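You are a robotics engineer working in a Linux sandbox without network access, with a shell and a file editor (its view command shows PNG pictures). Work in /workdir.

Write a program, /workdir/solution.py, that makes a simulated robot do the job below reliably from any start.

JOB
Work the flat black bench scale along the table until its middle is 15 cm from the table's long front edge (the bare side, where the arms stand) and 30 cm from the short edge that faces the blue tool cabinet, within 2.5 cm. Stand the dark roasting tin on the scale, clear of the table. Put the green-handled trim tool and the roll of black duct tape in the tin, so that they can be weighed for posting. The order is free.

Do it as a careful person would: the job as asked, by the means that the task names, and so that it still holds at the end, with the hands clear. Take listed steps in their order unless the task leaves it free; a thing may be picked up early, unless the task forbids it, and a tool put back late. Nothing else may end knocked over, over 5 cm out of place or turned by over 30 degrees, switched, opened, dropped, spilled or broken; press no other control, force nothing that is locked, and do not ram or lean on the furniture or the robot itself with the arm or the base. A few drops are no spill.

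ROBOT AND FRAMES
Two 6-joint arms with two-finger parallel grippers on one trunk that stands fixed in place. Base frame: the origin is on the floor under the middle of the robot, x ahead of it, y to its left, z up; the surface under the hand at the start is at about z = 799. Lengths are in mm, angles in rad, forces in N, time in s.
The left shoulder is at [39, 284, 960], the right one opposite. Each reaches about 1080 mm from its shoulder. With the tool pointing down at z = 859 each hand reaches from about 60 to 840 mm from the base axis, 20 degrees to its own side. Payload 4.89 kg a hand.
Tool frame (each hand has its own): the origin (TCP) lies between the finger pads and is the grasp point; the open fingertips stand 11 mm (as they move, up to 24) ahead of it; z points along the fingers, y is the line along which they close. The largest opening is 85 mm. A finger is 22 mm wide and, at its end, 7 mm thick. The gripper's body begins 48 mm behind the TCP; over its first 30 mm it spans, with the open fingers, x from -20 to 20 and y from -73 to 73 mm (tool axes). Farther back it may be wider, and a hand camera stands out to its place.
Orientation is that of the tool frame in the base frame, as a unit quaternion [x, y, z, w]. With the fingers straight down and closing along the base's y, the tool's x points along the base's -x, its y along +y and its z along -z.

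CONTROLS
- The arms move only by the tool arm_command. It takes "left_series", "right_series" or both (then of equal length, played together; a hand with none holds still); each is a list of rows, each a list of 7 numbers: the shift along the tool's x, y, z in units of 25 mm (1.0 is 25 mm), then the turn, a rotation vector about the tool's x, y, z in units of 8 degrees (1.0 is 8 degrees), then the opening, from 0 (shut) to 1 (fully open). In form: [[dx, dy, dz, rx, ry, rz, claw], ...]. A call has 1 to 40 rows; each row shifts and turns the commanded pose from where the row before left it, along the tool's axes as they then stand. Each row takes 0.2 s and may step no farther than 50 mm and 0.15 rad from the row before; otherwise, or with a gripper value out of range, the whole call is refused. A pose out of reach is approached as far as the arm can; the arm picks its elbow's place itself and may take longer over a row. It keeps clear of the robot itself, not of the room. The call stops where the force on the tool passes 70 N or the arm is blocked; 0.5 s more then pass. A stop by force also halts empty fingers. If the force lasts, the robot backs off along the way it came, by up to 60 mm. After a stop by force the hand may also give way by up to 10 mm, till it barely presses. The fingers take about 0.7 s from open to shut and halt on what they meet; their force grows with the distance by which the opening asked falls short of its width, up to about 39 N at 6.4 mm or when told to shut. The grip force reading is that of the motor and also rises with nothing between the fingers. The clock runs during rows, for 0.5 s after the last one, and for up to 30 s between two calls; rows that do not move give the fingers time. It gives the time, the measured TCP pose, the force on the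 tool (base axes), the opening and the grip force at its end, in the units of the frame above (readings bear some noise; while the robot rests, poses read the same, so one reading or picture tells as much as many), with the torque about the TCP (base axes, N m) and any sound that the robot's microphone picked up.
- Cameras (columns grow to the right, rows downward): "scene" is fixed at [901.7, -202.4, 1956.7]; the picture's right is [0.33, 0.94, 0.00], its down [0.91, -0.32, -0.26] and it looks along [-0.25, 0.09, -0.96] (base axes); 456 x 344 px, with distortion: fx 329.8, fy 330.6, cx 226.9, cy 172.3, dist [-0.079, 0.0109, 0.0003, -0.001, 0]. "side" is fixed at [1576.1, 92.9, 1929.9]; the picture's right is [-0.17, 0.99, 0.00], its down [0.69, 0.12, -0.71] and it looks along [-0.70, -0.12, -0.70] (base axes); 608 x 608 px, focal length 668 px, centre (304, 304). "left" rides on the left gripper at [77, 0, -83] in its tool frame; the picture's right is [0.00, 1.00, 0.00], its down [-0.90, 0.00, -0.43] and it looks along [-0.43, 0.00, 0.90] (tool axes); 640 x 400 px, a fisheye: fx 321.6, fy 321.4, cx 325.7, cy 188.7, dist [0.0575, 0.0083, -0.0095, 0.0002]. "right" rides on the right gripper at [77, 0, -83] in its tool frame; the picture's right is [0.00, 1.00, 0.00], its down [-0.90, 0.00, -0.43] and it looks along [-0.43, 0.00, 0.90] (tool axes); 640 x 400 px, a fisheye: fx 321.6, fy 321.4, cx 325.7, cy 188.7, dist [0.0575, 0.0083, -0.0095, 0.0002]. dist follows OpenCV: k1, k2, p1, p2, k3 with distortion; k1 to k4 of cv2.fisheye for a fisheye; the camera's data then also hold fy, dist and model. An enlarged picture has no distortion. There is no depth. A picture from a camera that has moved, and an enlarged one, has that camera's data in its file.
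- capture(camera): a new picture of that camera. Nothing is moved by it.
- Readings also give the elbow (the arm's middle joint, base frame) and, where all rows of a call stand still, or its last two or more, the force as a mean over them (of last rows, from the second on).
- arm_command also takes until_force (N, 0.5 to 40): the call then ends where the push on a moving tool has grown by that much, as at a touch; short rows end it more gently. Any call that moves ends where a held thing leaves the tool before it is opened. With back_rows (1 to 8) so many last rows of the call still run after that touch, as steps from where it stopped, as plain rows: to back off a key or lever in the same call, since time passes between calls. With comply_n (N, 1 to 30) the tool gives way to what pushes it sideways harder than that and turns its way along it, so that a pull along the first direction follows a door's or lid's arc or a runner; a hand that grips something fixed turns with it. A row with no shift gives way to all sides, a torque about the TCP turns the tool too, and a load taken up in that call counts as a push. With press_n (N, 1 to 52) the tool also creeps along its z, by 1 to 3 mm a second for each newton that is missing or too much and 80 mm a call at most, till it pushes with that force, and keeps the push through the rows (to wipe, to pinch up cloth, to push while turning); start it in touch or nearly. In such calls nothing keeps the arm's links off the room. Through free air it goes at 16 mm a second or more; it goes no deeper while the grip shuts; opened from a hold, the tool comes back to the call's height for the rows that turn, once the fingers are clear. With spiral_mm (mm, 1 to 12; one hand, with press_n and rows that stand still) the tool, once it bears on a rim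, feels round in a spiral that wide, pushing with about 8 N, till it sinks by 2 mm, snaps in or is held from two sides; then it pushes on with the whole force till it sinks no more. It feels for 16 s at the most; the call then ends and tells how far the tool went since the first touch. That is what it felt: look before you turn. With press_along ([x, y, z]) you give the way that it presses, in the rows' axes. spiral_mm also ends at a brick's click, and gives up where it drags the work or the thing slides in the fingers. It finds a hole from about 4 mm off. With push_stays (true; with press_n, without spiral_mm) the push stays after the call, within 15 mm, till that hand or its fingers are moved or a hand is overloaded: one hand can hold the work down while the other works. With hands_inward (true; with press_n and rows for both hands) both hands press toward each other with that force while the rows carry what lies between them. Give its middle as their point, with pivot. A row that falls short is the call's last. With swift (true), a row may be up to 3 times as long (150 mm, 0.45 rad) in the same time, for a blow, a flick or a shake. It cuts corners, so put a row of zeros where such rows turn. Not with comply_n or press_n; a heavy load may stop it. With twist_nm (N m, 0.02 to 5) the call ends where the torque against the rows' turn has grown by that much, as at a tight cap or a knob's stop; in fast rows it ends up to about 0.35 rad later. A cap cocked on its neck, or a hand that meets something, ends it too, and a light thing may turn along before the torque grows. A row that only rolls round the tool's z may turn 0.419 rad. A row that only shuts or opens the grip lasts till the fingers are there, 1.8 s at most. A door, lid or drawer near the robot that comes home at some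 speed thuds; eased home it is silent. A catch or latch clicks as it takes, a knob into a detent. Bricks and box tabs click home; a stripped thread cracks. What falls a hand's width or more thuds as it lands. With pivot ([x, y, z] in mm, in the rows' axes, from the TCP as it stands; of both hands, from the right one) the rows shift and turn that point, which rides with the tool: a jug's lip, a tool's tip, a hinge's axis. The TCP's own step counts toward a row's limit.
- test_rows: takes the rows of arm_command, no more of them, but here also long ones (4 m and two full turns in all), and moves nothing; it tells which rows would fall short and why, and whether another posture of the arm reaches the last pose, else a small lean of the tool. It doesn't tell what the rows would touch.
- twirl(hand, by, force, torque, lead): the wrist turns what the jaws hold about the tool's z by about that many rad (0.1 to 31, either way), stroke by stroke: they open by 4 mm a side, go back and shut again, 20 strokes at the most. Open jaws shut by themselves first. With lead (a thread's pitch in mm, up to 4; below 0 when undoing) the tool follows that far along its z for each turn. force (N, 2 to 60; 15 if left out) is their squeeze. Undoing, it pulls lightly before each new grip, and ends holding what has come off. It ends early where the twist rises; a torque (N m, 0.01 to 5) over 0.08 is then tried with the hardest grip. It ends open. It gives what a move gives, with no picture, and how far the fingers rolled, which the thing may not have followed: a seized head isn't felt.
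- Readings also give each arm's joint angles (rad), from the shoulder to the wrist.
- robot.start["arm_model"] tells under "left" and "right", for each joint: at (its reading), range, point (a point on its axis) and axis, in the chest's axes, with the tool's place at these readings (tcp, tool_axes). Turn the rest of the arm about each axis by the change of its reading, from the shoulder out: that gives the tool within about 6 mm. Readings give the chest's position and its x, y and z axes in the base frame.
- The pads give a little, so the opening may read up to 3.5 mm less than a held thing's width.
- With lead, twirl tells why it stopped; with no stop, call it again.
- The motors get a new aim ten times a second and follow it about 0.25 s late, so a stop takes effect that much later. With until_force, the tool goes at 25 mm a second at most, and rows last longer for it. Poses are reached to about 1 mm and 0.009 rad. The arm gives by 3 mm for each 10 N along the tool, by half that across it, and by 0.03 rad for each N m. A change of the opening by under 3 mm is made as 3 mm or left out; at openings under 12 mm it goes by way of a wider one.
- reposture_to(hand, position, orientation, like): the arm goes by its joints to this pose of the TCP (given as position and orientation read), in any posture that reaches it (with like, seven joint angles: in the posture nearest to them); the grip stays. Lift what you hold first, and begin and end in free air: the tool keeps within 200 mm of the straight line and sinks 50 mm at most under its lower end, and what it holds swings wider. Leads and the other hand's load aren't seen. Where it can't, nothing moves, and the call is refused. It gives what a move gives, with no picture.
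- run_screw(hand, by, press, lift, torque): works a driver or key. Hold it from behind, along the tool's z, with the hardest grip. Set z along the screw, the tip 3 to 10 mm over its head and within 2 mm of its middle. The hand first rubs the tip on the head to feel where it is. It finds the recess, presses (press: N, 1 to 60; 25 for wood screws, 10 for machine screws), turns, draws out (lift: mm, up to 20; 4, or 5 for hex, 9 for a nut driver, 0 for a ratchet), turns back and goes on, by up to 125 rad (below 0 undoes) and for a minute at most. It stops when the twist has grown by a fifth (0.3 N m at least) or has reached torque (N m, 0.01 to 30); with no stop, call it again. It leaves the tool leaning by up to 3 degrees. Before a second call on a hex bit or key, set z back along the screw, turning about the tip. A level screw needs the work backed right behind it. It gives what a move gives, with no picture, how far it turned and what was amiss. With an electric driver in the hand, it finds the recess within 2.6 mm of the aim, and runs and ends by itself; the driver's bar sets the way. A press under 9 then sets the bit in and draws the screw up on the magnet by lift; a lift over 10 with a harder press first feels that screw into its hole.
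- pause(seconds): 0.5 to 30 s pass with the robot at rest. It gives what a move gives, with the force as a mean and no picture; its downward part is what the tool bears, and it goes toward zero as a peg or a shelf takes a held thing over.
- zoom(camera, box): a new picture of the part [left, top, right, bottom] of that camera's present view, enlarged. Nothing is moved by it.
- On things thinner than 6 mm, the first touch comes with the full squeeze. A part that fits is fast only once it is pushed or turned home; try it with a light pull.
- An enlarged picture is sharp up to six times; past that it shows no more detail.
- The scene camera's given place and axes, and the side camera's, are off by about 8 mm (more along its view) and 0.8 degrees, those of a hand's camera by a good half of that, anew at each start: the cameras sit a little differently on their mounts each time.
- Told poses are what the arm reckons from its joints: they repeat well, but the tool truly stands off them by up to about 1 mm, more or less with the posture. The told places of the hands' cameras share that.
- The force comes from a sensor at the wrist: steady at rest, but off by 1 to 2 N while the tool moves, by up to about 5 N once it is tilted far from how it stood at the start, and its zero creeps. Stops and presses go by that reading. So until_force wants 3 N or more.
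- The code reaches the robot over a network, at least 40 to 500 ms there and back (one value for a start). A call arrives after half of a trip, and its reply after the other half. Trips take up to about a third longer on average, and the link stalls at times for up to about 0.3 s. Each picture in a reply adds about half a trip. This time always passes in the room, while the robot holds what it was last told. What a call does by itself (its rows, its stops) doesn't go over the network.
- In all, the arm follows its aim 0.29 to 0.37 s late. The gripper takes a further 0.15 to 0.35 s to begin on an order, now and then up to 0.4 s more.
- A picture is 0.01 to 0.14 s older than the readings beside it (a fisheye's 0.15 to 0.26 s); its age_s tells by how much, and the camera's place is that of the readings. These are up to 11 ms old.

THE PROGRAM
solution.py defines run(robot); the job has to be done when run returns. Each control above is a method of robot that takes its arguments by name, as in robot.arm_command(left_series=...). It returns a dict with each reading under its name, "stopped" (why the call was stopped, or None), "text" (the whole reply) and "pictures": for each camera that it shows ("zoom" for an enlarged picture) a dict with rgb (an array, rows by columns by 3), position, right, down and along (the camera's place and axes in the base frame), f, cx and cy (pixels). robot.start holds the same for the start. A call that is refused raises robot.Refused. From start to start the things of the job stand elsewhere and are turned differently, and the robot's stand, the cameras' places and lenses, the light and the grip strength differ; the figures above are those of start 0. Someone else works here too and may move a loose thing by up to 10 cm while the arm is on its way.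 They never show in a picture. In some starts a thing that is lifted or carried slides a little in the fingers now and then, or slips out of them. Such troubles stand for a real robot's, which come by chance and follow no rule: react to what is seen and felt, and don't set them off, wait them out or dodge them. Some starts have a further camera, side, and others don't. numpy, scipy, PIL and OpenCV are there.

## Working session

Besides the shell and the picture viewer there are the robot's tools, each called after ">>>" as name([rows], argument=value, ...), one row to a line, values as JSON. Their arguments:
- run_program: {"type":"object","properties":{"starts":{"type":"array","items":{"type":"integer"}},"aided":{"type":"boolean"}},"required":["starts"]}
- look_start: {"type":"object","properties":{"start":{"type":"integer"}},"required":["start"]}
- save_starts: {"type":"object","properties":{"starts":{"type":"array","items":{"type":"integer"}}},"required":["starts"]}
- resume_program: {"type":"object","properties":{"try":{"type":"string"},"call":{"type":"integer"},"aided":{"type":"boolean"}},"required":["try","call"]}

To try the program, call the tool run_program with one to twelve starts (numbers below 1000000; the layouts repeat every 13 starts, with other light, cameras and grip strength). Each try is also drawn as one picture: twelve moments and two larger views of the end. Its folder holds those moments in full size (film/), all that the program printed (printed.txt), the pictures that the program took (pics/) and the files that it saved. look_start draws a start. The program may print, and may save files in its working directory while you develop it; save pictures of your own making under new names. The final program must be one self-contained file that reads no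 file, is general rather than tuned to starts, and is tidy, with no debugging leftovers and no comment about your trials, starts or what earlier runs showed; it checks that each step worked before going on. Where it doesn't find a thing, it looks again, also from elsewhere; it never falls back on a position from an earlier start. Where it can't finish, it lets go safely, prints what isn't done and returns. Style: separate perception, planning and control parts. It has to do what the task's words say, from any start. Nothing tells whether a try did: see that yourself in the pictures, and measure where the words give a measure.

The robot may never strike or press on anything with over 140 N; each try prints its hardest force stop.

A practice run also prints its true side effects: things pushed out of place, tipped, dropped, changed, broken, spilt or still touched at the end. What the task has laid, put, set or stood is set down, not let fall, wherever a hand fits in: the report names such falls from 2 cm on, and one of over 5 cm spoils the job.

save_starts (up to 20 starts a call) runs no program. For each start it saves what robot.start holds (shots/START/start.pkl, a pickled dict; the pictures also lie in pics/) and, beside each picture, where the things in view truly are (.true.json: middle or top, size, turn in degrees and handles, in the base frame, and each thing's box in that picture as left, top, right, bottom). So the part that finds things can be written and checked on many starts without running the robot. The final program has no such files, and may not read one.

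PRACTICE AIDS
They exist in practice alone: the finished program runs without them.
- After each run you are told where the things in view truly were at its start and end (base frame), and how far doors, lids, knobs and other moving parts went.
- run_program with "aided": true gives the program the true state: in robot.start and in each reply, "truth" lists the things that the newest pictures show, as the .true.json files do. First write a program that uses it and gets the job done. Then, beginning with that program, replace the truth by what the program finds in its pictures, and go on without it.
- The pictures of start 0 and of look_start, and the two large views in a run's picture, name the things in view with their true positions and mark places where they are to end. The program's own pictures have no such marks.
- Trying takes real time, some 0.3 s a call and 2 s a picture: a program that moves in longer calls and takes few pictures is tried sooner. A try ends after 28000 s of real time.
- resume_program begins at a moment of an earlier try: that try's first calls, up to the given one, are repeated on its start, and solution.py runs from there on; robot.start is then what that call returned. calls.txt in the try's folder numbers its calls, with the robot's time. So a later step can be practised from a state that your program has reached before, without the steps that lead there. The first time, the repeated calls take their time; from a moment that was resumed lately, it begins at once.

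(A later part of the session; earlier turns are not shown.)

```bash
cd /workdir && cat src/p3_find.py src/p4_plan.py
```

```text
# ======================================================================================================
# Perception: finding things by their edges
# ======================================================================================================

# What the inside of an edge looks like, as weights on the outward change of the log of red, green and blue.
DARK, LIGHT, WARM, COOL, GREEN, WHITE = range(6)
CUES = np.array([(0.33, 0.33, 0.33), (-0.33, -0.33, -0.33), (-0.9, 0.0, 0.9),
                 (0.7, 0.0, -1.1), (0.3, -0.7, 0.4), (1.5, 0.0, -1.9)], np.float32)


def log_colour(rgb):
    return np.log(rgb + 14)


@dataclass
class Edges:
    """Points on a thing's edges, their outward normals, the edges' directions there, and their cues."""
    points: np.ndarray
    normals: np.ndarray
    tangents: np.ndarray
    cues: np.ndarray

    @staticmethod
    def flat(outline, cue, shift=(0, 0, 0)):
        points, normals = outline
        return Edges(points + shift, normals, np.cross(UP, normals), np.full(len(points), cue))

    @staticmethod
    def join(*parts):
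        return Edges(*(np.concatenate(column) for column in zip(*(vars(part).values() for part in parts))))

    def pick(self, which):
        return Edges(*(column[which] for column in vars(self).values()))

    def inset(self, inward, down):
        return Edges(self.points - self.normals * inward - UP * down, self.normals, self.tangents, self.cues)

    def slant(self, eye):
        """How far outside each edge the eye stands, as a share of its height above it."""
        return ((eye - self.points) * self.normals).sum(axis=1) / max(eye[2], 1.0)


def corner_edges(eye):
    table = Edges.flat(rounded_rectangle((500, 500), TABLE_CORNER, 7), WHITE, (500, 500, -TABLE_BEVEL))
    return table.pick((table.points[:, 0] < 250) & (table.points[:, 1] < 320))


def scale_edges(eye):
    top = Edges.flat(rounded_rectangle(SCALE_HALF, SCALE_CORNER, 7), DARK)
    side_shows = top.slant(eye) > 0.15
    return Edges.join(top.pick(~side_shows), top.inset(2, SCALE_HEIGHT - 3).pick(side_shows),
                      Edges.flat(rounded_rectangle(DISPLAY_HALF, 1, 4), LIGHT, (DISPLAY_X, 0, 0)))


def tin_edges(eye):
    rim = Edges.flat(rounded_rectangle(TIN_HALF, TIN_CORNER, 9), DARK)
    slant, depth = rim.slant(eye), TIN_HEIGHT - TIN_FLOOR
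    side_shows = slant > TIN_FOOT_INSET / depth
    return Edges.join(rim.pick(~side_shows), rim.inset(TIN_FOOT_INSET, depth).pick(side_shows),
                      rim.inset(TIN_FLANGE, 0).pick(slant < 0.1))


def tape_edges(eye):
    return Edges.join(Edges.flat(circle(TAPE_RADIUS, 5), COOL), Edges.flat(circle(CORE_OUTER, 4), WARM))


def tool_outline(eye, x, cue):
    """The outline that the trim tool, nearly a body of revolution, shows to the eye at these places on its axis."""
    radius, slope = tool_radius(x), tool_radius(x + 0.5) - tool_radius(x - 0.5)
    toward = unit(eye * [0, 1, 1])
    cosine = (radius + slope * (eye[0] - x)) / math.hypot(eye[1], eye[2])
    beside = np.sqrt(np.maximum(0, 1 - cosine ** 2))[:, None] * np.cross([1, 0, 0], toward)
    for out in (cosine[:, None] * toward + beside, cosine[:, None] * toward - beside):
        points = x[:, None] * [1, 0, TOOL_AXIS_SLOPE] + radius[:, None] * out
        normals = unit(out - slope[:, None] * [1, 0, 0])
        yield Edges(points, normals, unit(np.cross(normals, eye - points)), np.full(len(x), cue)).pick(abs(cosine) < 1)


def tool_patch(eye, middle, half_length, angle):
    """The border of one green patch on the handle, as far as it faces the eye."""
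    girth, half_width = 15.0, 3.7
    flat, flat_normals = rounded_rectangle((half_length, half_width), half_width, 3.0)
    x, angle = flat[:, 0] + middle, angle + flat[:, 1] / girth
    out = np.stack([0 * x, np.sin(angle), np.cos(angle)], axis=1)
    points = x[:, None] * [1, 0, TOOL_AXIS_SLOPE] + tool_radius(x)[:, None] * out
    normals = flat_normals * [1, 0, 0] + flat_normals[:, 1:2] * np.cross(out, [1, 0, 0])
    facing = (unit(eye - points) * out).sum(axis=1) > 0.3
    return Edges(points, normals, np.cross(out, normals), np.full(len(x), GREEN)).pick(facing)


def tool_edges(eye):
    return Edges.join(*tool_outline(eye, np.array([-63.5, -62.5, -61.5, -60, -57, -54, -50, -46, 24, 28, 32]), DARK),
                      *tool_outline(eye, np.arange(86, 182, 4.0), LIGHT),
                      *(tool_patch(eye, *patch) for patch in TOOL_PATCHES))


def prism(outline, depth):
    return np.concatenate([outline[0], outline[0] - UP * depth])


@dataclass(eq=False)
class Shape:
    """A thing's edges, points round its body, its origin's height as it stands, and how it is searched for."""
    name: str
    edges: callable
    hull: np.ndarray
    height: float
    cell: float
    yaws: np.ndarray


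ANY_YAW = np.arange(0, 360, 4) * DEG
TOOL_HULL = np.array([(x, r * math.sin(a), r * math.cos(a)) for x, r in TOOL_PROFILE for a in ANY_YAW[::9]])
CORNER = Shape("table's corner", corner_edges, np.zeros((1, 3)), 0.0, 3.0, np.arange(-14, 15, 2) * DEG)
SCALE = Shape("scale", scale_edges, prism(rounded_rectangle(SCALE_HALF, SCALE_CORNER, 20), SCALE_HEIGHT),
              SCALE_HEIGHT, 3.0, ANY_YAW)
TIN = Shape("tin", tin_edges, np.concatenate([rounded_rectangle(TIN_HALF, TIN_CORNER, 20)[0],
                                              rounded_rectangle(TIN_INSIDE_HALF, 20, 20)[0] - UP * TIN_HEIGHT]),
            TIN_HEIGHT, 3.5, ANY_YAW[:45])
TAPE = Shape("tape", tape_edges, prism(circle(TAPE_RADIUS, 15), TAPE_HEIGHT), TAPE_HEIGHT, 2.0, np.zeros(1))
TOOL = Shape("trim tool", tool_edges, TOOL_HULL, TOOL_AXIS_HEIGHT, 2.0, ANY_YAW)


@dataclass
class Sighting:
    """A fitted pose, the share of the edges in view that the picture bears out, and the share that is in view."""
    pose: Pose
    fit: float
    seen: float


def edge_responses(view, grid, z, cues, directions):
    """For each cue and each outward direction, how much each cell of the grid looks like such an edge."""
    colours, seen = view.overhead(grid, z)
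    seen = cv2.erode(seen.astype(np.uint8), np.ones((5, 5), np.uint8))
    responses = {}
    for cue in cues:
        slope = np.dstack(np.gradient(cv2.GaussianBlur(log_colour(colours) @ CUES[cue], (0, 0), 0.7)))
        slope *= (seen / (np.linalg.norm(slope, axis=2) + 0.05))[..., None]
        slope = cv2.GaussianBlur(slope, (0, 0), 1.0)
        responses[cue] = [(slope @ (100 * heading(2 * math.pi * k / directions)[:2])).astype(np.int16)
                          for k in range(directions)]
    return responses


def guess_poses(shape, view, middle, reach, count):
    """The likeliest level poses of the shape within `reach` of `middle`, at its height."""
    edges, directions = shape.edges(UP * 1e4), 16
    rim = int(np.linalg.norm(edges.points, axis=1).max() / shape.cell) + 1
    grid = Grid.around(middle, reach + rim * shape.cell, shape.cell)
    responses = edge_responses(view, grid, middle[2], np.unique(edges.cues), directions)
    rows, columns = grid.shape[0] - 2 * rim, grid.shape[1] - 2 * rim
    scores = np.zeros((len(shape.yaws), rows, columns), np.int16)
    for score, yaw in zip(scores, shape.yaws):
        cells = np.round(edges.points @ turn(UP * yaw)[:2].T / shape.cell).astype(int) + rim
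        facing = np.round((np.arctan2(edges.normals[:, 1], edges.normals[:, 0]) + yaw) * directions / (2 * math.pi))
        for (i, j), cue, k in zip(cells, edges.cues, facing.astype(int) % directions):
            score += responses[cue][k][i:i + rows, j:j + columns]
    poses = []
    for _ in range(count):
        k, i, j = np.unravel_index(scores.argmax(), scores.shape)
        poses.append(Pose.level(grid.point(i + rim, j + rim, middle[2]), shape.yaws[k]))
        scores[np.abs(wrap(shape.yaws - shape.yaws[k])) < 30 * DEG, max(0, i - 6):i + 7, max(0, j - 6):j + 7] = -1
    return poses


def match_edges(shape, view, pose, reach):
    """For each edge point in view: the plane through the camera in which the picture shows that edge.

    Gives the local points, the planes' normals scaled to give pixels, the edges' strengths, and the share in view.
    """
    edges = shape.edges(pose.to_local(view.camera.p))
    points, normals = pose.to_world(edges.points), edges.normals @ pose.R.T
    tangents = edges.tangents @ pose.R.T
    pixel = np.linalg.norm(points - view.camera.p, axis=1) / view.lens["f"]
    across = unit(np.cross(tangents, points - view.camera.p))
    across *= np.sign((across * normals).sum(axis=1))[:, None]
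    span = max(3.0, reach / np.median(pixel))
    steps = np.arange(-math.ceil(span) - 3, math.ceil(span) + 3.1, 0.5)
    probes = points[:, None] + (across * pixel[:, None])[:, None] * steps[:, None]
    profile, seen = 0, True
    for sideways in (-1.2, 0, 1.2):
        colours, visible = view.sample(probes + (tangents * pixel[:, None] * sideways)[:, None])
        profile, seen = profile + (log_colour(colours) * CUES[edges.cues][:, None]).sum(axis=2) / 3, seen & visible
    rise = cv2.filter2D(profile, -1, np.array([[-1, -2, -3, -3, -2, 0, 2, 3, 3, 2, 1]], np.float32) / 11)
    clear = cv2.erode(seen.astype(np.uint8), np.ones((1, 9), np.uint8)) > 0
    peak = (rise >= np.roll(rise, 1, axis=1)) & (rise > np.roll(rise, -1, axis=1)) & (np.abs(steps) <= span) & clear
    strength = np.where(peak, np.maximum(rise, 0) / (np.abs(rise) + 0.12), 0)
    best = (strength * (1 - 0.5 * (steps / span) ** 2)).argmax(axis=1).clip(1, len(steps) - 2)
    each = np.arange(len(points))
    offset = steps[best] + 0.5 * peak_offset(*(rise[each, best + k] for k in (-1, 0, 1)))
    planes = unit(np.cross(tangents, points + across * (pixel * offset)[:, None] - view.camera.p)) / pixel[:, None]
    in_view = clear[:, len(steps) // 2]
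    return edges.points[in_view], planes[in_view], strength[each, best][in_view], in_view.mean()


# How far a fit may leave its start: sideways, in height, and in tilt.
STANDING, HELD, CHECKED = (20.0, 5.0, 1.5 * DEG), (20.0, 15.0, 12 * DEG), (3.0, 1.0, 0.5 * DEG)


def refine(shape, view, start, reach, freedom):
    """Fit the shape's pose to the view, from a start whose edges are off by up to `reach`."""
    sideways, lift, tilt = freedom
    spread = np.array([sideways, sideways, lift, tilt, tilt, sideways / 100 if len(shape.yaws) > 1 else 1e-4])

    def posed(x):
        return Pose(start.p + x[:3], turn(x[3:]) @ start.R)

    def gaps(x):
        return ((posed(x).to_world(points) - view.camera.p) * planes).sum(axis=1)

    x, nudges = np.zeros(6), np.diag([0.1, 0.1, 0.1, 1e-3, 1e-3, 1e-3])
    for share in (1, 1, 0.6, 0.35, 0.2, 0.1, 0.1):
        points, planes, strength, seen = match_edges(shape, view, posed(x), reach * share)
        if len(points) < 12:
            return Sighting(start, 0.0, 0.0)
        for _ in range(4):
            gap = gaps(x)
            slope = np.stack([(gaps(x + nudge) - gap) / nudge.sum() for nudge in nudges], axis=1)
            softness = max(1.0, 1.5 * np.median(np.abs(gap)))
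            weight = 0.3 * strength ** 2 / (softness ** 2 + gap ** 2)
            x -= np.linalg.solve(slope.T * weight @ slope + np.diag(spread ** -2.0),
                                 slope.T * weight @ gap + x / spread ** 2)
    near = np.abs(gaps(x)) < np.maximum(1.8, np.linalg.norm(planes, axis=1))
    return Sighting(posed(x), float(np.mean(near * np.clip(strength / 0.5, 0, 1))), seen)


def best_of(sightings):
    return max(sightings, key=lambda sighting: sighting.fit * sighting.seen ** 0.3)


def search(shape, view, middle, reach):
    """The best sighting of the shape standing within `reach` of `middle`, at about its height."""
    best = best_of([refine(shape, view, guess, 7, STANDING) for guess in guess_poses(shape, view, middle, reach, 5)])
    # A fit can lock on to the wrong one of two parallel edges, so its neighbours are tried too.
    for _ in range(2):
        starts = [Pose.level(best.pose.to_world(9 * heading(k * math.pi / 2)), best.pose.yaw) for k in range(4)]
        best = best_of([best] + [refine(shape, view, start, 4, STANDING) for start in starts])
    if best.fit < 0.85 and shape in (TAPE, TOOL, TIN):
        propped = refine(shape, view, best.pose, 10, HELD)
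        best = propped if propped.fit > best.fit + 0.1 and propped.pose.tilt < 25 * DEG else best
    return best


def search_held(shape, view, hand, expected):
    """The best sighting of a thing in the hand at this pose; it may have slid or swung since it was last seen."""
    slides = [Pose(np.array(shift, float), turn(np.array(spin) * DEG)) for shift, spin in (
        ((10, 0, 0), (0, 0, 0)), ((-10, 0, 0), (0, 0, 0)), ((20, 0, 0), (0, 0, 0)), ((-20, 0, 0), (0, 0, 0)),
        ((0, 0, 9), (0, 0, 0)), ((0, 0, 0), (7, 0, 0)), ((0, 0, 0), (-7, 0, 0)), ((0, 0, 0), (0, 8, 0)),
        ((0, 0, 0), (0, -8, 0)))]
    best = refine(shape, view, expected, 8, HELD)
    for _ in range(3):
        before = best
        best = best_of([best] + [refine(shape, view, hand @ slide @ hand.inverse() @ best.pose, 8, HELD)
                                 for slide in slides])
        if best.fit < before.fit + 0.02:
            break
    return best


def clutter(view, points):
    """From 0 to 1, how unlike the surface round them the view is at these points; dark counts most."""
    around, seen = view.sample(Grid.around(points.mean(axis=(0, 1)), 150, 5).points(points[..., 2].mean()))
    usual = np.median(log_colour(around[seen]).mean(axis=-1)) if seen.any() else 0.0
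    colours, seen = view.sample(points)
    change = log_colour(colours).mean(axis=-1) - usual
    return np.where(seen, np.clip(-2 * change - 0.7, 0, 1) + np.clip(2 * change - 0.6, 0, 0.4), 0.15)


# ======================================================================================================
# Planning
# ======================================================================================================

ARM_BASE = {"left": np.array([60.0, 420.0, 0.0]), "right": np.array([60.0, -420.0, 0.0])}
WRIST_BEHIND, WRIST_ASIDE, WRIST_RANGE = 242.0, 133.0, 160 * DEG
CAMERA_PLACE, SIGHT_LINE = np.array([77.0, 0.0, -83.0]), np.array([-0.27, 0.0, 0.96])

PARKED = {"left": hand_pose((400, 560, 1150), 0), "right": hand_pose((400, -660, 1150), 0)}
SURVEY = {"right": [hand_pose((330, -400, 1150), 0), hand_pose((720, -420, 1080), 0),
                    hand_pose((760, -380, 1020), 90 * DEG, (0, 0.3, 0)),
                    hand_pose((760, -440, 1020), -80 * DEG, (0, -0.3, 0))],
          "left": [hand_pose((350, 330, 1150), 0), hand_pose((700, 250, 1080), 0),
                   hand_pose((760, 200, 1020), -90 * DEG, (0, -0.3, 0)),
                   hand_pose((760, 250, 1020), 80 * DEG, (0, 0.3, 0))]}
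SWEEP = [(x, y) for x in (450, 800) for y in (-550, -200, 150, 500)]

# Heights above the table: over everything that stands near the work, and where fingertips begin to feel their way.
TRAVEL_HEIGHT, HOVER_HEIGHT = 150.0, 90.0
# Places on the bare strip, in the corner's frame.
TIN_STAGE, TIN_REFUGE, TOOL_REFUGE = (145.0, 650.0, 0.0), (145.0, 840.0, 0.0), (150.0, 1100.0, 0.0)

PUSH_CONE, PUSH_GAP, PUSH_BAND, FINGER_HALF_WIDTH = 15 * DEG, 8.0, (112.0, 190.0), 11.0
# The tin stands across the scale, far enough from the display's end to spare the tare button.
TIN_ON_SCALE = (25.0, 0.0, TIN_HEIGHT)
TIN_PINCH, TIN_LEAN, TIN_SAG = (-92.0, 0.0, -14.0), 17 * DEG, 8 * DEG
TOOL_BUTT_IN_TIN, TOOL_FORK_IN_TIN = np.array([-4.0, 124.0, 0.0]), np.array([62.0, -120.0, 0.0])
TAPE_PINCH = (48.0, 0.0, -11.0)
WALL_SLOPE = 0.17


def arm_heading(hand, pose):
    wrist = pose.backed(WRIST_BEHIND).p - ARM_BASE[hand]
    aside = math.asin(min(1.0, WRIST_ASIDE / math.hypot(wrist[0], wrist[1])))
    return bearing(wrist) + (aside if hand == "left" else -aside)


def wrist_angle(hand, pose):
    return wrap(yaw_and_lean(pose)[0] - arm_heading(hand, pose))


def wrist_allows(hand, poses):
    """Whether the wrist stays within its range through these closely spaced poses."""
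    angles = np.array([wrist_angle(hand, pose) for pose in poses])
    return np.abs(angles).max() < WRIST_RANGE and np.abs(np.diff(angles, prepend=angles[0])).max() < math.pi


def interpolate(hand, waypoints, step, spin):
    """Poses through the waypoints, at most `step` and `spin` apart, turning the way that the wrist's range allows."""
    poses = [waypoints[0]]
    for a, b in zip(waypoints, waypoints[1:]):
        (yaw, lean), (_, last_lean) = yaw_and_lean(a), yaw_and_lean(b)
        sweep = wrist_angle(hand, b) - wrist_angle(hand, a) + wrap(arm_heading(hand, b) - arm_heading(hand, a))
        count = math.ceil(max(np.linalg.norm(b.p - a.p) / step, (abs(sweep) + np.linalg.norm(last_lean - lean)) / spin))
        for t in np.linspace(0, 1, max(count, 1) + 1)[1:]:
            poses.append(hand_pose(a.p + (b.p - a.p) * t, yaw + sweep * t, lean + (last_lean - lean) * t))
    return poses


def viewpoint(hand, point, yaw, distance):
    """The hand's pose that shows the point above the fingers in its picture; it leans where the reach is short."""
    def aimed(lean):
        pose = hand_pose((0, 0, 0), yaw, lean)
        return pose.moved(point - pose.to_world(CAMERA_PLACE + SIGHT_LINE * distance))

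    outward = at_height(aimed(np.zeros(3)).p - ARM_BASE[hand], 0)
    reach = np.linalg.norm(outward)
    return aimed(unit(outward) * np.clip((np.clip(reach, 280, 760) - reach) / (distance + 160), -0.6, 0.6))


def hover(pose, table):
    """The pose drawn back along the fingers until their tips are above all that stands near."""
    return pose.backed(max(45.0, (table + HOVER_HEIGHT + 20 - pose.p[2]) / abs(pose.R[2, 2])))


def tipped(pose, angle):
    """The hand turned about the line along which its fingers close."""
    return pose @ Pose(np.zeros(3), turn(np.array([0.0, angle, 0.0])))


@dataclass
class Push:
    label: tuple
    start: Pose
    travel: np.ndarray


def plan_pushes(scale, corner, goal):
    """Pushes that bring the scale nearer to the goal, best first: both open fingers flat on one of its sides.

    The scale follows the fingers within a narrow cone round the side's normal; other ways take two pushes.
    """
    need, slack, options = at_height(goal - scale.p, 0), math.tan(PUSH_CONE), []
    depth = corner.to_local(scale.p)[0]
    for side in range(4):
        inward = -heading(scale.yaw + side * math.pi / 2)
        across = np.cross(UP, inward)
        ahead, aside = need @ inward, need @ across
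        if abs(aside) > slack * ahead:
            ahead = (ahead - slack * abs(aside)) / (1 - slack ** 2)
            aside = math.copysign(slack * ahead, aside)
        if ahead < 2:
            continue
        shift = inward * ahead + across * aside
        deeper = shift @ corner.R[:, 0]
        allowed = np.clip(depth + deeper, min(depth - 15, PUSH_BAND[0]), max(depth + 15, PUSH_BAND[1])) - depth
        shift *= allowed / deeper if abs(deeper) > abs(allowed) else 1.0
        spot = scale.p - inward * (SCALE_HALF[side % 2] + FINGER_HALF_WIDTH + PUSH_GAP)
        for flip, lean in itertools.product((0, math.pi), (0.0, 22 * DEG)):
            height = corner.p[2] + 6 + fingertip_reach(FULL_OPENING) + FINGER_HALF_WIDTH * math.sin(lean)
            start = hand_pose(at_height(spot, height), bearing(-inward) + flip, inward * lean)
            cost = abs(depth + allowed - GOAL_FROM_CORNER[0]) - 0.1 * np.linalg.norm(shift) + 10 * flip + 150 * lean
            options.append((cost, Push((side, lean), start, shift + inward * PUSH_GAP)))
    return by_cost(options)


@dataclass
class Transfer:
    """One way to take a thing: the thing as it stands, the hand's pose on it, and the thing's poses on its way."""
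    label: tuple
    thing: Pose
    grasp: Pose
    route: list

    def hand_poses(self):
        return [self.grasp] + [pose @ self.thing.inverse() @ self.grasp for pose in self.route]


def by_cost(options):
    return [option for _, option in sorted(options, key=lambda pair: pair[0])]


def tin_seat(scale, yaw):
    """Where the tin is to stand on the scale, turned the one of its two ways that is nearer to this yaw."""
    return scale @ Pose.level(TIN_ON_SCALE, 0 if abs(wrap(yaw - scale.yaw)) < math.pi / 2 else math.pi)


def sagged(tin, angle):
    """The tin swung down about the wall that is pinched."""
    hinge = np.array(TIN_PINCH)
    return tin @ Pose(hinge, turn(np.array([0.0, angle, 0.0]))) @ Pose.level(-hinge)


def plan_tin(tin, scale, corner):
    """Ways to pinch a long wall, carry the tin low to a place beside the scale, and turn it there; best first."""
    height, options = max(corner.p[2] + TIN_HEIGHT + 44, tin.p[2] + 28), []
    stage = at_height(corner.to_world(TIN_STAGE), height)
    for wall, facing, tip, end, way in itertools.product((0, 1), (-1, 1), (0, 1, -1), (0, 1), (0, 1)):
        start = Pose.level(tin.p, tin.yaw + wall * math.pi)
        grasp = tipped(hand_pose(start.to_world(TIN_PINCH), start.yaw + facing * math.pi / 2,
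                                 -start.R[:, 0] * TIN_LEAN), tip * 15 * DEG)
        seat = tin_seat(scale, scale.yaw + end * math.pi)
        sweep = wrap(seat.yaw - start.yaw)
        sweep -= way * math.copysign(2 * math.pi, sweep)
        turning = np.linspace(0, sweep, math.ceil(abs(sweep) / (25 * DEG)) + 1)
        route = [start.at_height(height)] + [Pose.level(stage, start.yaw + angle) for angle in turning]
        route += [seat.at_height(height), seat]
        options.append((abs(sweep) + 1.5 * end + 4 * abs(tip),
                        Transfer((wall,), start, grasp, [sagged(pose, 2 * DEG - TIN_SAG) for pose in route])))
    return by_cost(options)


def gap_to_walls(tin, points, height):
    """How far the points are from the tin's walls, this high above its floor."""
    return WALL_SLOPE * height - distance_outside(tin.to_local(points), TIN_INSIDE_HALF, TIN_INSIDE_CORNER)


def gap_to_tool(tool, points):
    x = np.arange(TOOL_PROFILE[0, 0], TOOL_PROFILE[-1, 0], 4.0)
    axis = tool.to_world(x[:, None] * [1, 0, 0])
    return (np.linalg.norm(points[..., None, :2] - axis[:, :2], axis=-1) - tool_radius(x)).min(axis=-1)


def tool_seats(tin, tape):
    """The slanting places for the trim tool that leave a corner of the tin to the tape; best first."""
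    options = []
    for mirror in itertools.product((1, -1), (1, -1), (1,)):
        butt, fork = TOOL_BUTT_IN_TIN * mirror, TOOL_FORK_IN_TIN * mirror
        origin = (butt + fork) / 2 - unit(fork - butt) * TOOL_PROFILE[[0, -1], 0].mean()
        seat = tin @ Pose.level(at_height(origin, TIN_FLOOR + TOOL_AXIS_HEIGHT - TIN_HEIGHT), bearing(fork - butt))
        crowding = 0 if tape is None else max(0, TAPE_RADIUS + 5 - gap_to_tool(seat, tape.p))
        options.append((crowding + abs(wrap(seat.yaw + math.pi / 2)), seat))
    return by_cost(options)


def tape_seat(tin, tool):
    """The place in the tin that leaves the tape most room, and how much that is."""
    spots = tin.to_world(Grid.around((0, 0), 100, 1.5).points(TIN_FLOOR + TAPE_HEIGHT - TIN_HEIGHT).reshape(-1, 3))
    spots = spots[gap_to_walls(tin, spots, 0) > TAPE_RADIUS + 3]
    room = np.minimum(gap_to_walls(tin, spots, 0), gap_to_tool(tool, spots)) - TAPE_RADIUS
    return spots[room.argmax()], room.max()


def carry_height(shape, tin):
    """The height of the thing's origin at which it passes over the tin's rim and all that lies on the way."""
    return tin.p[2] + 28 + shape.height


def finger_patch(hand, near, far, half_width):
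    """Points beside the hand's middle, on the side of its y axis, at the level of its TCP."""
    level = hand_pose(hand.p, yaw_and_lean(hand)[0])
    x, y = np.meshgrid(np.linspace(-half_width, half_width, 9), np.linspace(near, far, 9))
    return level.to_world(np.stack([x, y, 0 * x], axis=-1))


def plan_tool(tool, view, tin, tape, corner):
    """Ways to take the trim tool across its handle and bring it over the bare strip to the tin; best first."""
    height, options = carry_height(TOOL, tin), []
    stage = at_height(corner.to_world(TIN_STAGE), height)
    for (rank, seat), x, flip, tip in itertools.product(enumerate(tool_seats(tin, tape)), (4, -10, -24, 18),
                                                        (0, math.pi), (0, 1, -1)):
        grasp = tipped(hand_pose(tool.to_world((x, 0, 0)) + UP * (11 + 2 * abs(tip)), tool.yaw + flip), tip * 20 * DEG)
        in_way = max(clutter(view, finger_patch(grasp.moved(-UP * 11), side * 21, side * 34, 14)).mean()
                     for side in (1, -1))
        start = tool.levelled()
        route = [start.at_height(height), Pose.level(stage, seat.yaw), seat.at_height(height), seat]
        options.append((4 * in_way + abs(x - 4) / 40 + flip / 3 + 2 * abs(tip) + 3 * rank,
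                        Transfer((x,), start, grasp, route)))
    return by_cost(options)


def plan_tape(tape, view, tin, tool):
    """Ways to pinch the tape's wall where nothing stands beside it and to bring it to the tin; best first."""
    spot, height, options = tape_seat(tin, tool)[0], carry_height(TAPE, tin), []
    directions = np.arange(24) * 15 * DEG
    fingers = spot + np.array([heading(angle) for angle in directions]) * (TAPE_RADIUS + 16)
    room = np.minimum(gap_to_walls(tin, fingers, 20) - 10, gap_to_tool(tool, fingers))
    ends = directions[np.argsort(-room)[:3]]
    for angle, facing in itertools.product(directions, (1, -1)):
        start = Pose.level(tape.p, angle)
        upright = hand_pose(start.to_world(TAPE_PINCH), angle - facing * math.pi / 2)
        in_way = sum(clutter(view, finger_patch(upright, facing * near, facing * far, width)).mean()
                     for near, far, width in ((16, 36, 16), (16, 75, 30)))
        for (rank, end), tip in itertools.product(enumerate(ends), (0, 15, -15, 28, -28)):
            seat = Pose.level(spot, end)
            route = [start.at_height(height), seat.at_height(height), seat]
            cost = 5 * in_way + abs(wrap(end - angle)) / 6 + abs(wrist_angle("right", upright)) / 10
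            options.append((cost + rank / 5 + abs(tip) / 20,
                            Transfer((round(angle / (60 * DEG)),), start, tipped(upright, tip * DEG), route)))
    return by_cost(options)


def stands_on(tin, scale):
    """Whether the tin stands level on the scale, above the table and off the tare button."""
    x, y, z = scale.levelled().to_local(tin.p)
    return (13 < x < 55 and abs(y) < 35 and abs(z - TIN_HEIGHT) < 8 and tin.tilt < 3 * DEG
            and abs(wrap(tin.yaw - scale.yaw, math.pi)) < 12 * DEG)


def lies_in(shape, pose, tin):
    """Whether all of the thing is within the tin's rim, and it reaches well down into the tin."""
    body = tin.to_local(pose.to_world(shape.hull))
    lowest_allowed = -TIN_HEIGHT / 2
    return distance_outside(body, TIN_HALF, TIN_CORNER).max() < -4 and body[:, 2].min() < lowest_allowed
```

```bash
cd /workdir && cat src/p5_control.py src/x_dev.py mk.sh
```

```text
# ======================================================================================================
# Control
# ======================================================================================================

# The longest step and turn of one row.
BRISK, CAREFUL, SLOW, COARSE = (45.0, 0.14), (26.0, 0.09), (10.0, 0.04), (110.0, 0.45)
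MOST_ROWS = 40


class Setback(Exception):
    """A step did not work out."""


class Arms:
    """The two arms, moved from pose to pose."""

    def __init__(self, robot):
        self.robot, self.readings = robot, dict(robot.start)
        self.opening = {hand: FULL_OPENING for hand in HANDS}

    def call(self, control, **arguments):
        try:
            reply = getattr(self.robot, control)(**arguments)
        except self.robot.Refused as refusal:
            raise Setback(f"the robot refused a call ({refusal})") from refusal
        self.readings.update(reply)
        return reply

    def pose(self, hand):
        return Pose(np.array(self.readings[f"{hand}_position"], float),
                    Rotation.from_quat(self.readings[f"{hand}_orientation"]).as_matrix())

    def width(self, hand):
        return self.readings[f"{hand}_width"]

    def rows(self, hand, waypoints, pace):
        poses = interpolate(hand, [self.pose(hand), *waypoints], *pace)
        steps = [a.inverse() @ b for a, b in zip(poses, poses[1:])]
        return [[*(step.p / 25).tolist(), *(Rotation.from_matrix(step.R).as_rotvec() / (8 * DEG)).tolist(),
                 self.opening[hand] / FULL_OPENING] for step in steps]

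    def play(self, hand, rows, **options):
        """Run the rows; gives why they were stopped, or None."""
        for first in range(0, len(rows), MOST_ROWS):
            reply = self.call("arm_command", **{f"{hand}_series": rows[first:first + MOST_ROWS]}, **options)
            if reply["stopped"]:
                return reply["stopped"]
        return None

    def can_reach(self, hand, waypoints):
        rows = self.rows(hand, waypoints, COARSE)
        if len(rows) > MOST_ROWS:
            rows = self.rows(hand, waypoints, (4 * COARSE[0], 2 * COARSE[1]))
        try:
            return "fall short" not in self.call("test_rows", **{f"{hand}_series": rows})["text"]
        except Setback:
            return False

    def move(self, hand, *waypoints, pace=BRISK):
        stopped = self.play(hand, self.rows(hand, waypoints, pace))
        if stopped:
            raise Setback(f"the {hand} hand was stopped: {stopped}")

    def feel(self, hand, target, force):
        """Go slowly toward the target until the hand meets this force; gives how far short of it the hand stays."""
        self.play(hand, self.rows(hand, [target], SLOW), until_force=force)
        return float(np.linalg.norm(target.p - self.pose(hand).p))

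    def grip(self, hand, opening):
        if opening != self.opening[hand]:
            self.opening[hand] = opening
            self.play(hand, [[0.0] * 6 + [opening / FULL_OPENING]])

    def travel(self, hand, target, safe_height):
        """Take the empty hand to the target: up first, then across, and down last."""
        here = self.pose(hand)
        if np.linalg.norm(target.p - here.p) < 5 and np.abs(target.R - here.R).max() < 0.03:
            return
        waypoints = [here.backed((safe_height - here.p[2]) / abs(here.R[2, 2]))] if here.p[2] < safe_height - 5 else []
        waypoints += [target.at_height(safe_height)] if target.p[2] < safe_height - 5 else []
        self.move(hand, *waypoints, target)

    def picture(self, hand, mount):
        """A picture from the hand's camera, taken once the arms have come to rest."""
        self.call("pause", seconds=0.5)
        hands = [(name, self.pose(name), self.width(name)) for name in HANDS]
        return View(self.call("capture", camera=hand)["pictures"][hand], hands, hand, mount)




# ---------------- dev only ----------------
import pickle as _pickle, traceback as _tb
_T = []
_REC = []
_TRUTH = {}
_NOW = [0.0]
def _log(*a):
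    _T.append('%6.1f ' % _NOW[0] + ' '.join(str(x) for x in a))
def _f(p):
    return '(%.1f %.1f %.1f y%.1f t%.1f)' % (*p.p, math.degrees(p.yaw), math.degrees(p.tilt))
_NAMES = {'scale': 'bench scale', 'tin': 'roasting tin', 'tape': 'duct tape roll', 'trim tool': 'trim clip tool'}
def _tr(shape):
    t = _TRUTH.get(_NAMES.get(shape.name))
    return '' if not t else 'TRUE %s y%s t%s z%s' % (t['centre'], t['yaw'], t['tilt'], t['foot_top_z'])
class _Proxy:
    def __init__(s, r):
        s._r = r; s.start = r.start; s.Refused = r.Refused
        _REC.append(('start', {}, {k: v for k, v in r.start.items() if k != 'pictures'}))
    def __getattr__(s, name):
        def call(**kw):
            try:
                r = getattr(s._r, name)(**kw)
            except s.Refused as e:
                _REC.append((name, kw, str(e))); _log('#%d' % (len(_REC) - 1), name, 'REFUSED', e); raise
            _REC.append((name, kw, r)); _NOW[0] = r.get('t', _NOW[0])
            for t in r.get('truth') or []: _TRUTH[t['name']] = t
            n = '#%d' % (len(_REC) - 1)
            if name == 'arm_command':
                h = 'left' if 'left_series' in kw else 'right'
                p = Pose(np.array(r[h + '_position']), Rotation.from_quat(r[h + '_orientation']).as_matrix())
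                y, l = yaw_and_lean(p)
                _log(n, h[0].upper(), len(kw[h + '_series']), 'uf%s' % kw['until_force'] if 'until_force' in kw else '', r[h + '_position'], 'y%.0f l%.0f' % (math.degrees(y), math.degrees(np.linalg.norm(l))), 'F', r[h + '_force'], 'T', r[h + '_ft_torque'], 'w', r[h + '_width'], (r['stopped'] or '')[:60])
            elif name == 'test_rows':
                _log(n, 'test', r['text'][:130].replace('\n', ' '))
            elif name == 'capture':
                _log(n, 'capture', kw['camera'])
            return r
        return call
_search, _held, _confirm, _cal = search, search_held, Lookout.confirm, calibrate_mount
_SEEN = []
def _note(kind, shape, view, s):
    _log('   ', kind, shape.name, _f(s.pose), 'fit %.2f seen %.2f' % (s.fit, s.seen), _tr(shape))
    _SEEN.append(dict(call=len(_REC) - 1, kind=kind, shape=shape.name, lens=view.lens, cam=(view.camera.p, view.camera.R), hidden=np.packbits(view.hidden), pose=(s.pose.p, s.pose.R), fit=s.fit, seen=s.seen))
def search(shape, view, middle, reach):
    s = _search(shape, view, middle, reach); _note('search%d' % reach, shape, view, s); return s
def search_held(shape, view, hand, expected):
    s = _held(shape, view, hand, expected); _note('held', shape, view, s)
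    d = expected.inverse() @ s.pose
    _log('        moved in hand', np.round(d.p, 1), np.round(np.degrees(Rotation.from_matrix(d.R).as_rotvec()), 1)); return s
def _confirm2(self, shape, view, pose, tolerance):
    s = refine(shape, view, pose, 6, CHECKED); _note('confirm d%.1f' % flat_distance(s.pose.p, pose.p), shape, view, s)
    return _confirm(self, shape, view, pose, tolerance)
Lookout.confirm = _confirm2
def calibrate_mount(views, surface, err):
    m, z = _cal(views, surface, err); _log('    mount', views[0].own, np.round(m[:3], 1), np.round(np.degrees(m[3:]), 2), round(z, 1)); return m, z
_print = print
def print(*a):
    _log('PRINT', *a); _print(*a)
_run = run
def run(robot):
    try:
        _run(_Proxy(robot))
    except Exception:
        _log(_tb.format_exc()); _print(_tb.format_exc()[-800:])
    finally:
        open('trace.txt', 'w').write('\n'.join(_T) + '\n')
        _pickle.dump((_REC, _SEEN), open('rec.pkl', 'wb'))
#!/bin/sh
# mk.sh [dev] [extra file]: build solution.py
cd /workdir
cat src/p*.py > solution.py
[ "$1" = dev ] && cat src/x_dev.py >> solution.py
[ -n "$2" ] && cat "$2" >> solution.py
python3 -m py_compile solution.py && python3 -c "import solution" && wc -l solution.py
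```

```bash
cd /workdir && cat src/p6_job.py
```

```text
# ======================================================================================================
# Looking: where the things are
# ======================================================================================================

GOOD_FIT = 0.72
LOOK_DISTANCE = {SCALE: 370.0, TIN: 400.0, TAPE: 290.0, TOOL: 300.0}


def other(hand):
    return HANDS[1 - HANDS.index(hand)]


class Lookout:
    """Moves the hands' cameras about and keeps what they have shown."""

    def __init__(self, arms):
        self.arms, self.known = arms, {}
        self.mounts = {hand: np.zeros(6) for hand in HANDS}
        self.table = NOMINAL_SURFACE

    def travel(self, hand, target):
        self.arms.travel(hand, target, self.table + TRAVEL_HEIGHT)

    def park(self, hand):
        self.travel(hand, PARKED[hand])

    def look(self, hand, target=None):
        if target is not None:
            self.travel(hand, target)
        return self.arms.picture(hand, self.mounts[hand])

    def survey(self):
        """Calibrate both cameras on the mat's pattern, and find the table's corner and the things."""
        views = {}
        for hand in HANDS:
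            self.park(other(hand))
            views[hand] = [self.look(hand, target) for target in SURVEY[hand]]
        mat = np.mean([calibrate_mount(views[hand], NOMINAL_SURFACE, 10.0)[1] for hand in HANDS])
        self.table = mat - MAT_THICKNESS
        for hand in HANDS:
            self.mounts[hand] = calibrate_mount(views[hand], mat, 0.3)[0]
            for view in views[hand]:
                view.remount(self.mounts[hand])
        self.find_corner(views["right"][0])
        for shape, hand in ((SCALE, "right"), (TAPE, "right"), (TIN, "left"), (TOOL, "left")):
            ordered = views[hand][:2] if shape in (SCALE, TIN) else views[hand][1::-1]
            any(self.spot(shape, view, self.below(view, shape), 420) for view in ordered)

    def below(self, view, shape):
        """The place that the view is about, at the height at which the shape would stand there."""
        return at_height(view.camera.p + view.camera.R[:, 2] * 150, self.table + shape.height)

    def find_corner(self, view):
        for place in ((450, -500), (350, -650), (600, -400), (300, -400), None):
            sighting = search(CORNER, view, at_height((350, -600), self.table), 300)
            if sighting.fit > GOOD_FIT and sighting.seen > 0.6:
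                self.known[CORNER] = sighting.pose.levelled().at_height(self.table)
                return
            if place is not None:
                view = self.look("right", viewpoint("right", at_height(place, self.table), -20 * DEG, 430))
        raise Setback("the table's corner is not to be seen")

    def covers(self, shape):
        """What is known to stand on or over the shape."""
        over = {SCALE: (TIN,), TIN: (TAPE,), TOOL: (TAPE,)}.get(shape, ()) if shape in self.known else ()
        return [(thing, self.known[thing]) for thing in over
                if thing in self.known and flat_distance(self.known[thing].p, self.known[shape].p) < 220]

    def spot(self, shape, view, middle, reach):
        """Search this view for the shape, and note where it is."""
        covers = self.covers(shape)
        sighting = search(shape, view.behind(covers), middle, reach)
        found = sighting.fit > GOOD_FIT and sighting.seen > 0.6
        if found or (covers and sighting.fit > 0.8 and sighting.seen > 0.22):
            self.known[shape] = sighting.pose
            return True
        return False

    def spot_near(self, shape, view):
        """Search the view round the shape's last known place, first closely, then at other heights too."""
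        last = self.known[shape].p
        heights = [self.table + shape.height + rise for rise in (0, SCALE_HEIGHT)]
        return self.spot(shape, view, last, 30) or any(self.spot(shape, view, at_height(last, z), 190) for z in heights)

    def look_near(self, shape, hand):
        """Look at the shape's last known place from up to three sides; gives the view that shows it, or None."""
        self.park(other(hand))
        for yaw, farther in ((0, 1.0), (60 * DEG, 1.2), (-60 * DEG, 1.2)):
            view = self.look(hand, viewpoint(hand, self.known[shape].p, yaw, LOOK_DISTANCE[shape] * farther))
            if self.spot_near(shape, view):
                return view
        return None

    def locate(self, shape, hand):
        """Find the shape anew with this hand's camera, going over the whole table if need be; gives the view."""
        view = self.look_near(shape, hand) if shape in self.known else None
        start = self.known[shape].p if shape in self.known else ARM_BASE[hand]
        for place in [] if view else sorted(SWEEP, key=lambda place: flat_distance(place, start)):
            nearer = "left" if place[1] > 0 else "right"
            self.park(other(nearer))
            wide = self.look(nearer, viewpoint(nearer, at_height(place, self.table), 0, 430))
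            if self.spot(shape, wide, self.below(wide, shape), 350):
                view = self.look_near(shape, hand)
                if view:
                    break
        if not view:
            raise Setback(f"the {shape.name} is not to be seen")
        return view

    def confirm(self, shape, view, pose, tolerance):
        """The pose as this close, partial view shows it, provided that the thing is still there."""
        sighting = refine(shape, view, pose, 6, CHECKED)
        if sighting.fit < 0.55 or sighting.seen < 0.12 or flat_distance(sighting.pose.p, pose.p) > tolerance:
            raise Setback(f"the {shape.name} is no longer where it was seen")
        return sighting.pose


# ======================================================================================================
# The job
# ======================================================================================================

@dataclass
class Handling:
    """The hand for a thing, its opening round it, the widths that mean it is held, and the force that sets it down."""
    hand: str
    opening: float
    held_widths: tuple
    touch: float


HANDLING = {TIN: Handling("left", 46.0, (4.0, 24.0), 8.0),
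            TOOL: Handling("left", 48.0, (22.0, 40.0), 4.0),
            TAPE: Handling("right", 44.0, (14.0, 28.0), 5.5)}
LIGHT_TOUCH, PUSH_LIMIT = 4.0, 11.0
PUSH_TOLERANCE, KEEP_TOLERANCE = 7.0, GOAL_TOLERANCE - 6.0
MOST_TRIES = {SCALE: 12, TIN: 7, TOOL: 6, TAPE: 6}
AIMS = {SCALE: "the scale at its place", TIN: "the tin on the scale",
        TOOL: "the trim tool in the tin", TAPE: "the tape in the tin"}


@dataclass
class Load:
    """A thing in a hand: its pose in the hand's frame, and where it can be put down if the step fails."""
    shape: Shape
    hand: str
    grip: Pose
    refuge: np.ndarray

    def hand_for(self, pose):
        return pose @ self.grip.inverse()


class Job:
    def __init__(self, robot):
        self.arms = Arms(robot)
        self.lookout = Lookout(self.arms)
        self.known = self.lookout.known
        self.load = None
        self.undone = list(AIMS)
        self.tries, self.blocked = Counter(), set()

    @property
    def goal(self):
        return self.known[CORNER].to_world((*GOAL_FROM_CORNER, 0))

    def run(self):
        try:
            self.lookout.survey()
            self.work()
        except Setback as setback:
            print(f"Stopped: {setback}.")
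        finally:
            self.withdraw()
            print("Not done: " + "; ".join(AIMS[shape] for shape in self.undone) + "." if self.undone else "Done.")

    def work(self):
        """Look at what is done, do the next part, and so on until all is done or out of tries."""
        while True:
            self.inspect()
            remaining = [shape for shape in self.undone if self.tries[shape] < MOST_TRIES[shape]]
            if not remaining or (TIN in self.undone and remaining[0] in (TOOL, TAPE)):
                return
            self.tries[remaining[0]] += 1
            try:
                {SCALE: self.move_scale, TIN: self.stand_tin, TOOL: self.stow_tool, TAPE: self.stow_tape}[remaining[0]]()
            except Setback as setback:
                print(f"Looking again: {setback}.")
                self.let_go()

    def tin_by_scale(self):
        return (TIN in self.known and SCALE in self.known
                and flat_distance(self.known[TIN].p, self.known[SCALE].p) < 200)

    def inspect(self):
        """Look over the scale and all that should be on it, and note what is not done."""
        lookout, known, done = self.lookout, self.known, set()
        view = lookout.locate(TIN, "right") if self.tin_by_scale() else None
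        if view is None or not lookout.spot_near(SCALE, view):
            lookout.locate(SCALE, "right")
        begun = self.tin_by_scale() or self.tries[SCALE] > MOST_TRIES[SCALE] // 2
        if flat_distance(known[SCALE].p, self.goal) < (KEEP_TOLERANCE if begun else PUSH_TOLERANCE):
            done.add(SCALE)
        if view and stands_on(known[TIN], known[SCALE]):
            done.add(TIN)
        for shape in (TAPE, TOOL):
            if view and shape in known and flat_distance(known[shape].p, known[TIN].p) < 200:
                seen = lookout.spot_near(shape, view) or lookout.look_near(shape, "right")
                if seen and lies_in(shape, known[shape], known[TIN]):
                    done.add(shape)
        self.undone = [shape for shape in AIMS if shape not in done]

    # ---- the steps

    def move_scale(self):
        """Give the scale one push toward its place, or first take the tin off it."""
        if self.tin_by_scale():
            self.take_tin()
            self.let_go()
            return
        arms, scale, table = self.arms, self.known[SCALE].levelled(), self.lookout.table
        push = self.choose(SCALE, "right", plan_pushes(scale, self.known[CORNER], self.goal),
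                           lambda push: [push.start, push.start.moved(push.travel)])
        arms.grip("right", FULL_OPENING)
        self.approach(SCALE, "right", scale, push.start, push.label)
        end = arms.pose("right").moved(push.travel)
        short = arms.feel("right", end, PUSH_LIMIT)
        self.known[SCALE] = scale.moved(push.travel - unit(push.travel) * (short + PUSH_GAP))
        clear = arms.pose("right").moved(-unit(push.travel) * PUSH_GAP)
        arms.move("right", clear, hover(clear, table), pace=CAREFUL)

    def take_tin(self):
        """Pick the tin up and bring it beside the scale; gives the rest of its route."""
        self.lookout.locate(TIN, "left")
        corner = self.known[CORNER]
        transfer = self.pick(TIN, plan_tin(self.known[TIN], self.known[SCALE].levelled(), corner),
                             corner.to_world(TIN_REFUGE))
        self.carry(transfer.route[:-2])
        self.load.grip = sagged(self.load.grip, TIN_SAG)
        return transfer.route[-2:]

    def stand_tin(self):
        lookout = self.lookout
        over = self.take_tin()[0]
        view = lookout.look("right", hand_pose(at_height(self.goal + (-20, -40, 0), lookout.table + 370), 0))
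        self.measure(view)
        if not lookout.spot_near(SCALE, view):
            raise Setback("the scale is no longer where it was seen")
        scale = self.known[SCALE].levelled().at_height(lookout.table + SCALE_HEIGHT)
        if flat_distance(scale.p, self.goal) > KEEP_TOLERANCE - 4 and self.tries[SCALE] < MOST_TRIES[SCALE]:
            raise Setback("the scale is no longer at its place")
        lookout.travel("right", hand_pose(at_height(self.goal + (0, -300, 0), lookout.table + 370), 0))
        seat = tin_seat(scale, over.yaw)
        tilted = sagged(seat, 2 * DEG)
        self.carry([tilted.moved(at_height(self.held().p, over.p[2]) - seat.p), tilted.moved(UP * 26)])
        self.measure(lookout.look("right"))
        self.set_down(tilted, 26, 6)

    def stow_tool(self):
        view, tin = self.lookout.locate(TOOL, "left"), self.known[TIN].levelled()
        tape = None if TAPE in self.undone else self.known[TAPE]
        plans = plan_tool(self.known[TOOL], view, tin, tape, self.known[CORNER])
        transfer = self.pick(TOOL, plans, self.known[CORNER].to_world(TOOL_REFUGE))
        self.stow(transfer, 7)

    def stow_tape(self):
        view, tin = self.lookout.locate(TAPE, "right"), self.known[TIN].levelled()
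        tool = tool_seats(tin, None)[0] if TOOL in self.undone else self.known[TOOL]
        plans = plan_tape(self.known[TAPE], view.behind([(TAPE, self.known[TAPE])]), tin, tool)
        transfer = self.pick(TAPE, plans, self.known[TAPE].p)
        self.stow(transfer, 7 if tape_seat(tin, tool)[1] > 3 else 18)

    def stow(self, transfer, allowance):
        """Bring what is held over the tin and set it down in it, checking both on the way."""
        load, lookout, planned_for = self.load, self.lookout, self.known[TIN].levelled()
        self.carry(transfer.route[:1])
        self.measure(lookout.look(load.hand))
        self.carry(transfer.route[1:-1])
        view = lookout.look(load.hand)
        self.measure(view)
        tin = lookout.confirm(TIN, view.behind([(load.shape, self.held())]), planned_for, 8).levelled()
        seat = tin.at_height(planned_for.p[2]) @ planned_for.inverse() @ transfer.route[-1]
        self.set_down(seat, transfer.route[-2].p[2] - seat.p[2], allowance)

    # ---- taking, carrying and setting down

    def choose(self, shape, hand, plans, poses_of):
        """The first plan that the arm can follow and that has not been found blocked."""
        tested = 0
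        for plan in sorted(plans, key=lambda plan: (shape, plan.label) in self.blocked):
            poses = poses_of(plan)
            poses.insert(0, hover(poses[0], self.lookout.table))
            if wrist_allows(hand, poses) and tested < 60:
                tested += 1
                if self.arms.can_reach(hand, poses):
                    return plan
        raise Setback(f"the {shape.name} is out of reach")

    def approach(self, shape, hand, pose, target, label):
        """Feel the hand down to the target, checking before and after that the thing is at its pose; gives that."""
        arms, lookout = self.arms, self.lookout
        seen = lookout.confirm(shape, lookout.look(hand, hover(target, lookout.table)), pose, 8)
        shift = at_height(seen.p - pose.p, 0)
        pose, target = pose.moved(shift), target.moved(shift)
        arms.move(hand, hover(target, lookout.table), pace=SLOW)
        short = arms.feel(hand, target, LIGHT_TOUCH)
        lookout.confirm(shape, lookout.look(hand), pose, 4)
        if short > 4:
            self.blocked.add((shape, label))
            raise Setback(f"something is in the fingers' way beside the {shape.name}")
        return pose

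    def pick(self, shape, plans, refuge):
        """Take hold of the thing by the best plan that can be followed; gives that plan."""
        handling, arms = HANDLING[shape], self.arms
        transfer = self.choose(shape, handling.hand, plans, Transfer.hand_poses)
        arms.grip(handling.hand, handling.opening)
        actual = self.known[shape]
        if len(shape.yaws) == 1 or abs(wrap(actual.yaw - transfer.thing.yaw)) > math.pi / 2:
            actual = actual @ Pose.level((0, 0, 0), transfer.thing.yaw - actual.yaw)
        actual = self.approach(shape, handling.hand, actual, transfer.grasp, transfer.label)
        arms.grip(handling.hand, 0.0)
        if not handling.held_widths[0] < arms.width(handling.hand) < handling.held_widths[1]:
            arms.grip(handling.hand, handling.opening)
            raise Setback(f"the fingers did not close on the {shape.name}")
        self.load = Load(shape, handling.hand, arms.pose(handling.hand).inverse() @ actual, refuge)
        return transfer

    def held(self):
        return self.arms.pose(self.load.hand) @ self.load.grip

    def check_hold(self):
        """Note where the load is, and raise a setback if it has left the fingers."""
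        load = self.load
        self.known[load.shape] = self.held()
        if self.arms.width(load.hand) < HANDLING[load.shape].held_widths[0]:
            self.known[load.shape] = self.held().levelled().at_height(self.lookout.table + load.shape.height)
            self.load = None
            raise Setback(f"the {load.shape.name} slipped out of the fingers")

    def carry(self, poses):
        try:
            self.arms.move(self.load.hand, *map(self.load.hand_for, poses), pace=CAREFUL)
        finally:
            self.check_hold()

    def measure(self, view):
        """See how the load sits in the fingers now."""
        self.check_hold()
        load, hand = self.load, self.arms.pose(self.load.hand)
        sighting = search_held(load.shape, view, hand, self.held())
        if sighting.fit > 0.55 and sighting.seen > 0.3:
            load.grip = hand.inverse() @ sighting.pose
        if self.held().tilt > 30 * DEG:
            raise Setback(f"the {load.shape.name} hangs askew")

    def set_down(self, seat, above, allowance):
        """Lower the load on to its seat, and let go only if it comes to rest at the right height."""
        load = self.load
        for _ in range(3):
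            self.carry([seat.moved(UP * above)])
            self.arms.feel(load.hand, load.hand_for(seat.moved(-UP * 12)), HANDLING[load.shape].touch)
            self.check_hold()
            if load.shape is not TIN:
                self.measure(self.lookout.look(load.hand))
            rest = self.held().p[2] - seat.p[2]
            if -9 < rest < allowance:
                self.release()
                return
            self.carry([self.held().moved(UP * (above - rest))])
            if rest < 0:
                break
            self.measure(self.lookout.look("right" if load.shape is TIN else load.hand))
        raise Setback(f"the {load.shape.name} did not come to rest where it should")

    def release(self):
        load, self.load = self.load, None
        self.known[load.shape] = (self.arms.pose(load.hand) @ load.grip).levelled()
        self.arms.grip(load.hand, HANDLING[load.shape].opening)
        self.arms.move(load.hand, hover(self.arms.pose(load.hand), self.lookout.table), pace=SLOW)

    def let_go(self):
        """Put down at its refuge whatever is still held."""
        if self.load is None:
            return
        load, held = self.load, self.held()
        seat = Pose.level(at_height(load.refuge, self.lookout.table + load.shape.height), held.yaw)
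        height = max(held.p[2], seat.p[2] + 44)
        try:
            self.carry([held.at_height(height), seat.at_height(height)])
        except Setback as setback:
            print(f"While putting the {load.shape.name} down: {setback}.")
        if self.load is not None:
            here = self.arms.pose(load.hand)
            self.arms.feel(load.hand, here.moved(UP * (seat.p[2] - 15 - self.held().p[2])), HANDLING[load.shape].touch)
            self.release()

    def withdraw(self):
        """Let go and take both hands away from the work."""
        for action in (self.let_go, lambda: self.lookout.park("left"), lambda: self.lookout.park("right")):
            try:
                action()
            except Setback as setback:
                print(f"While withdrawing: {setback}.")


def run(robot):
    Job(robot).run()
```

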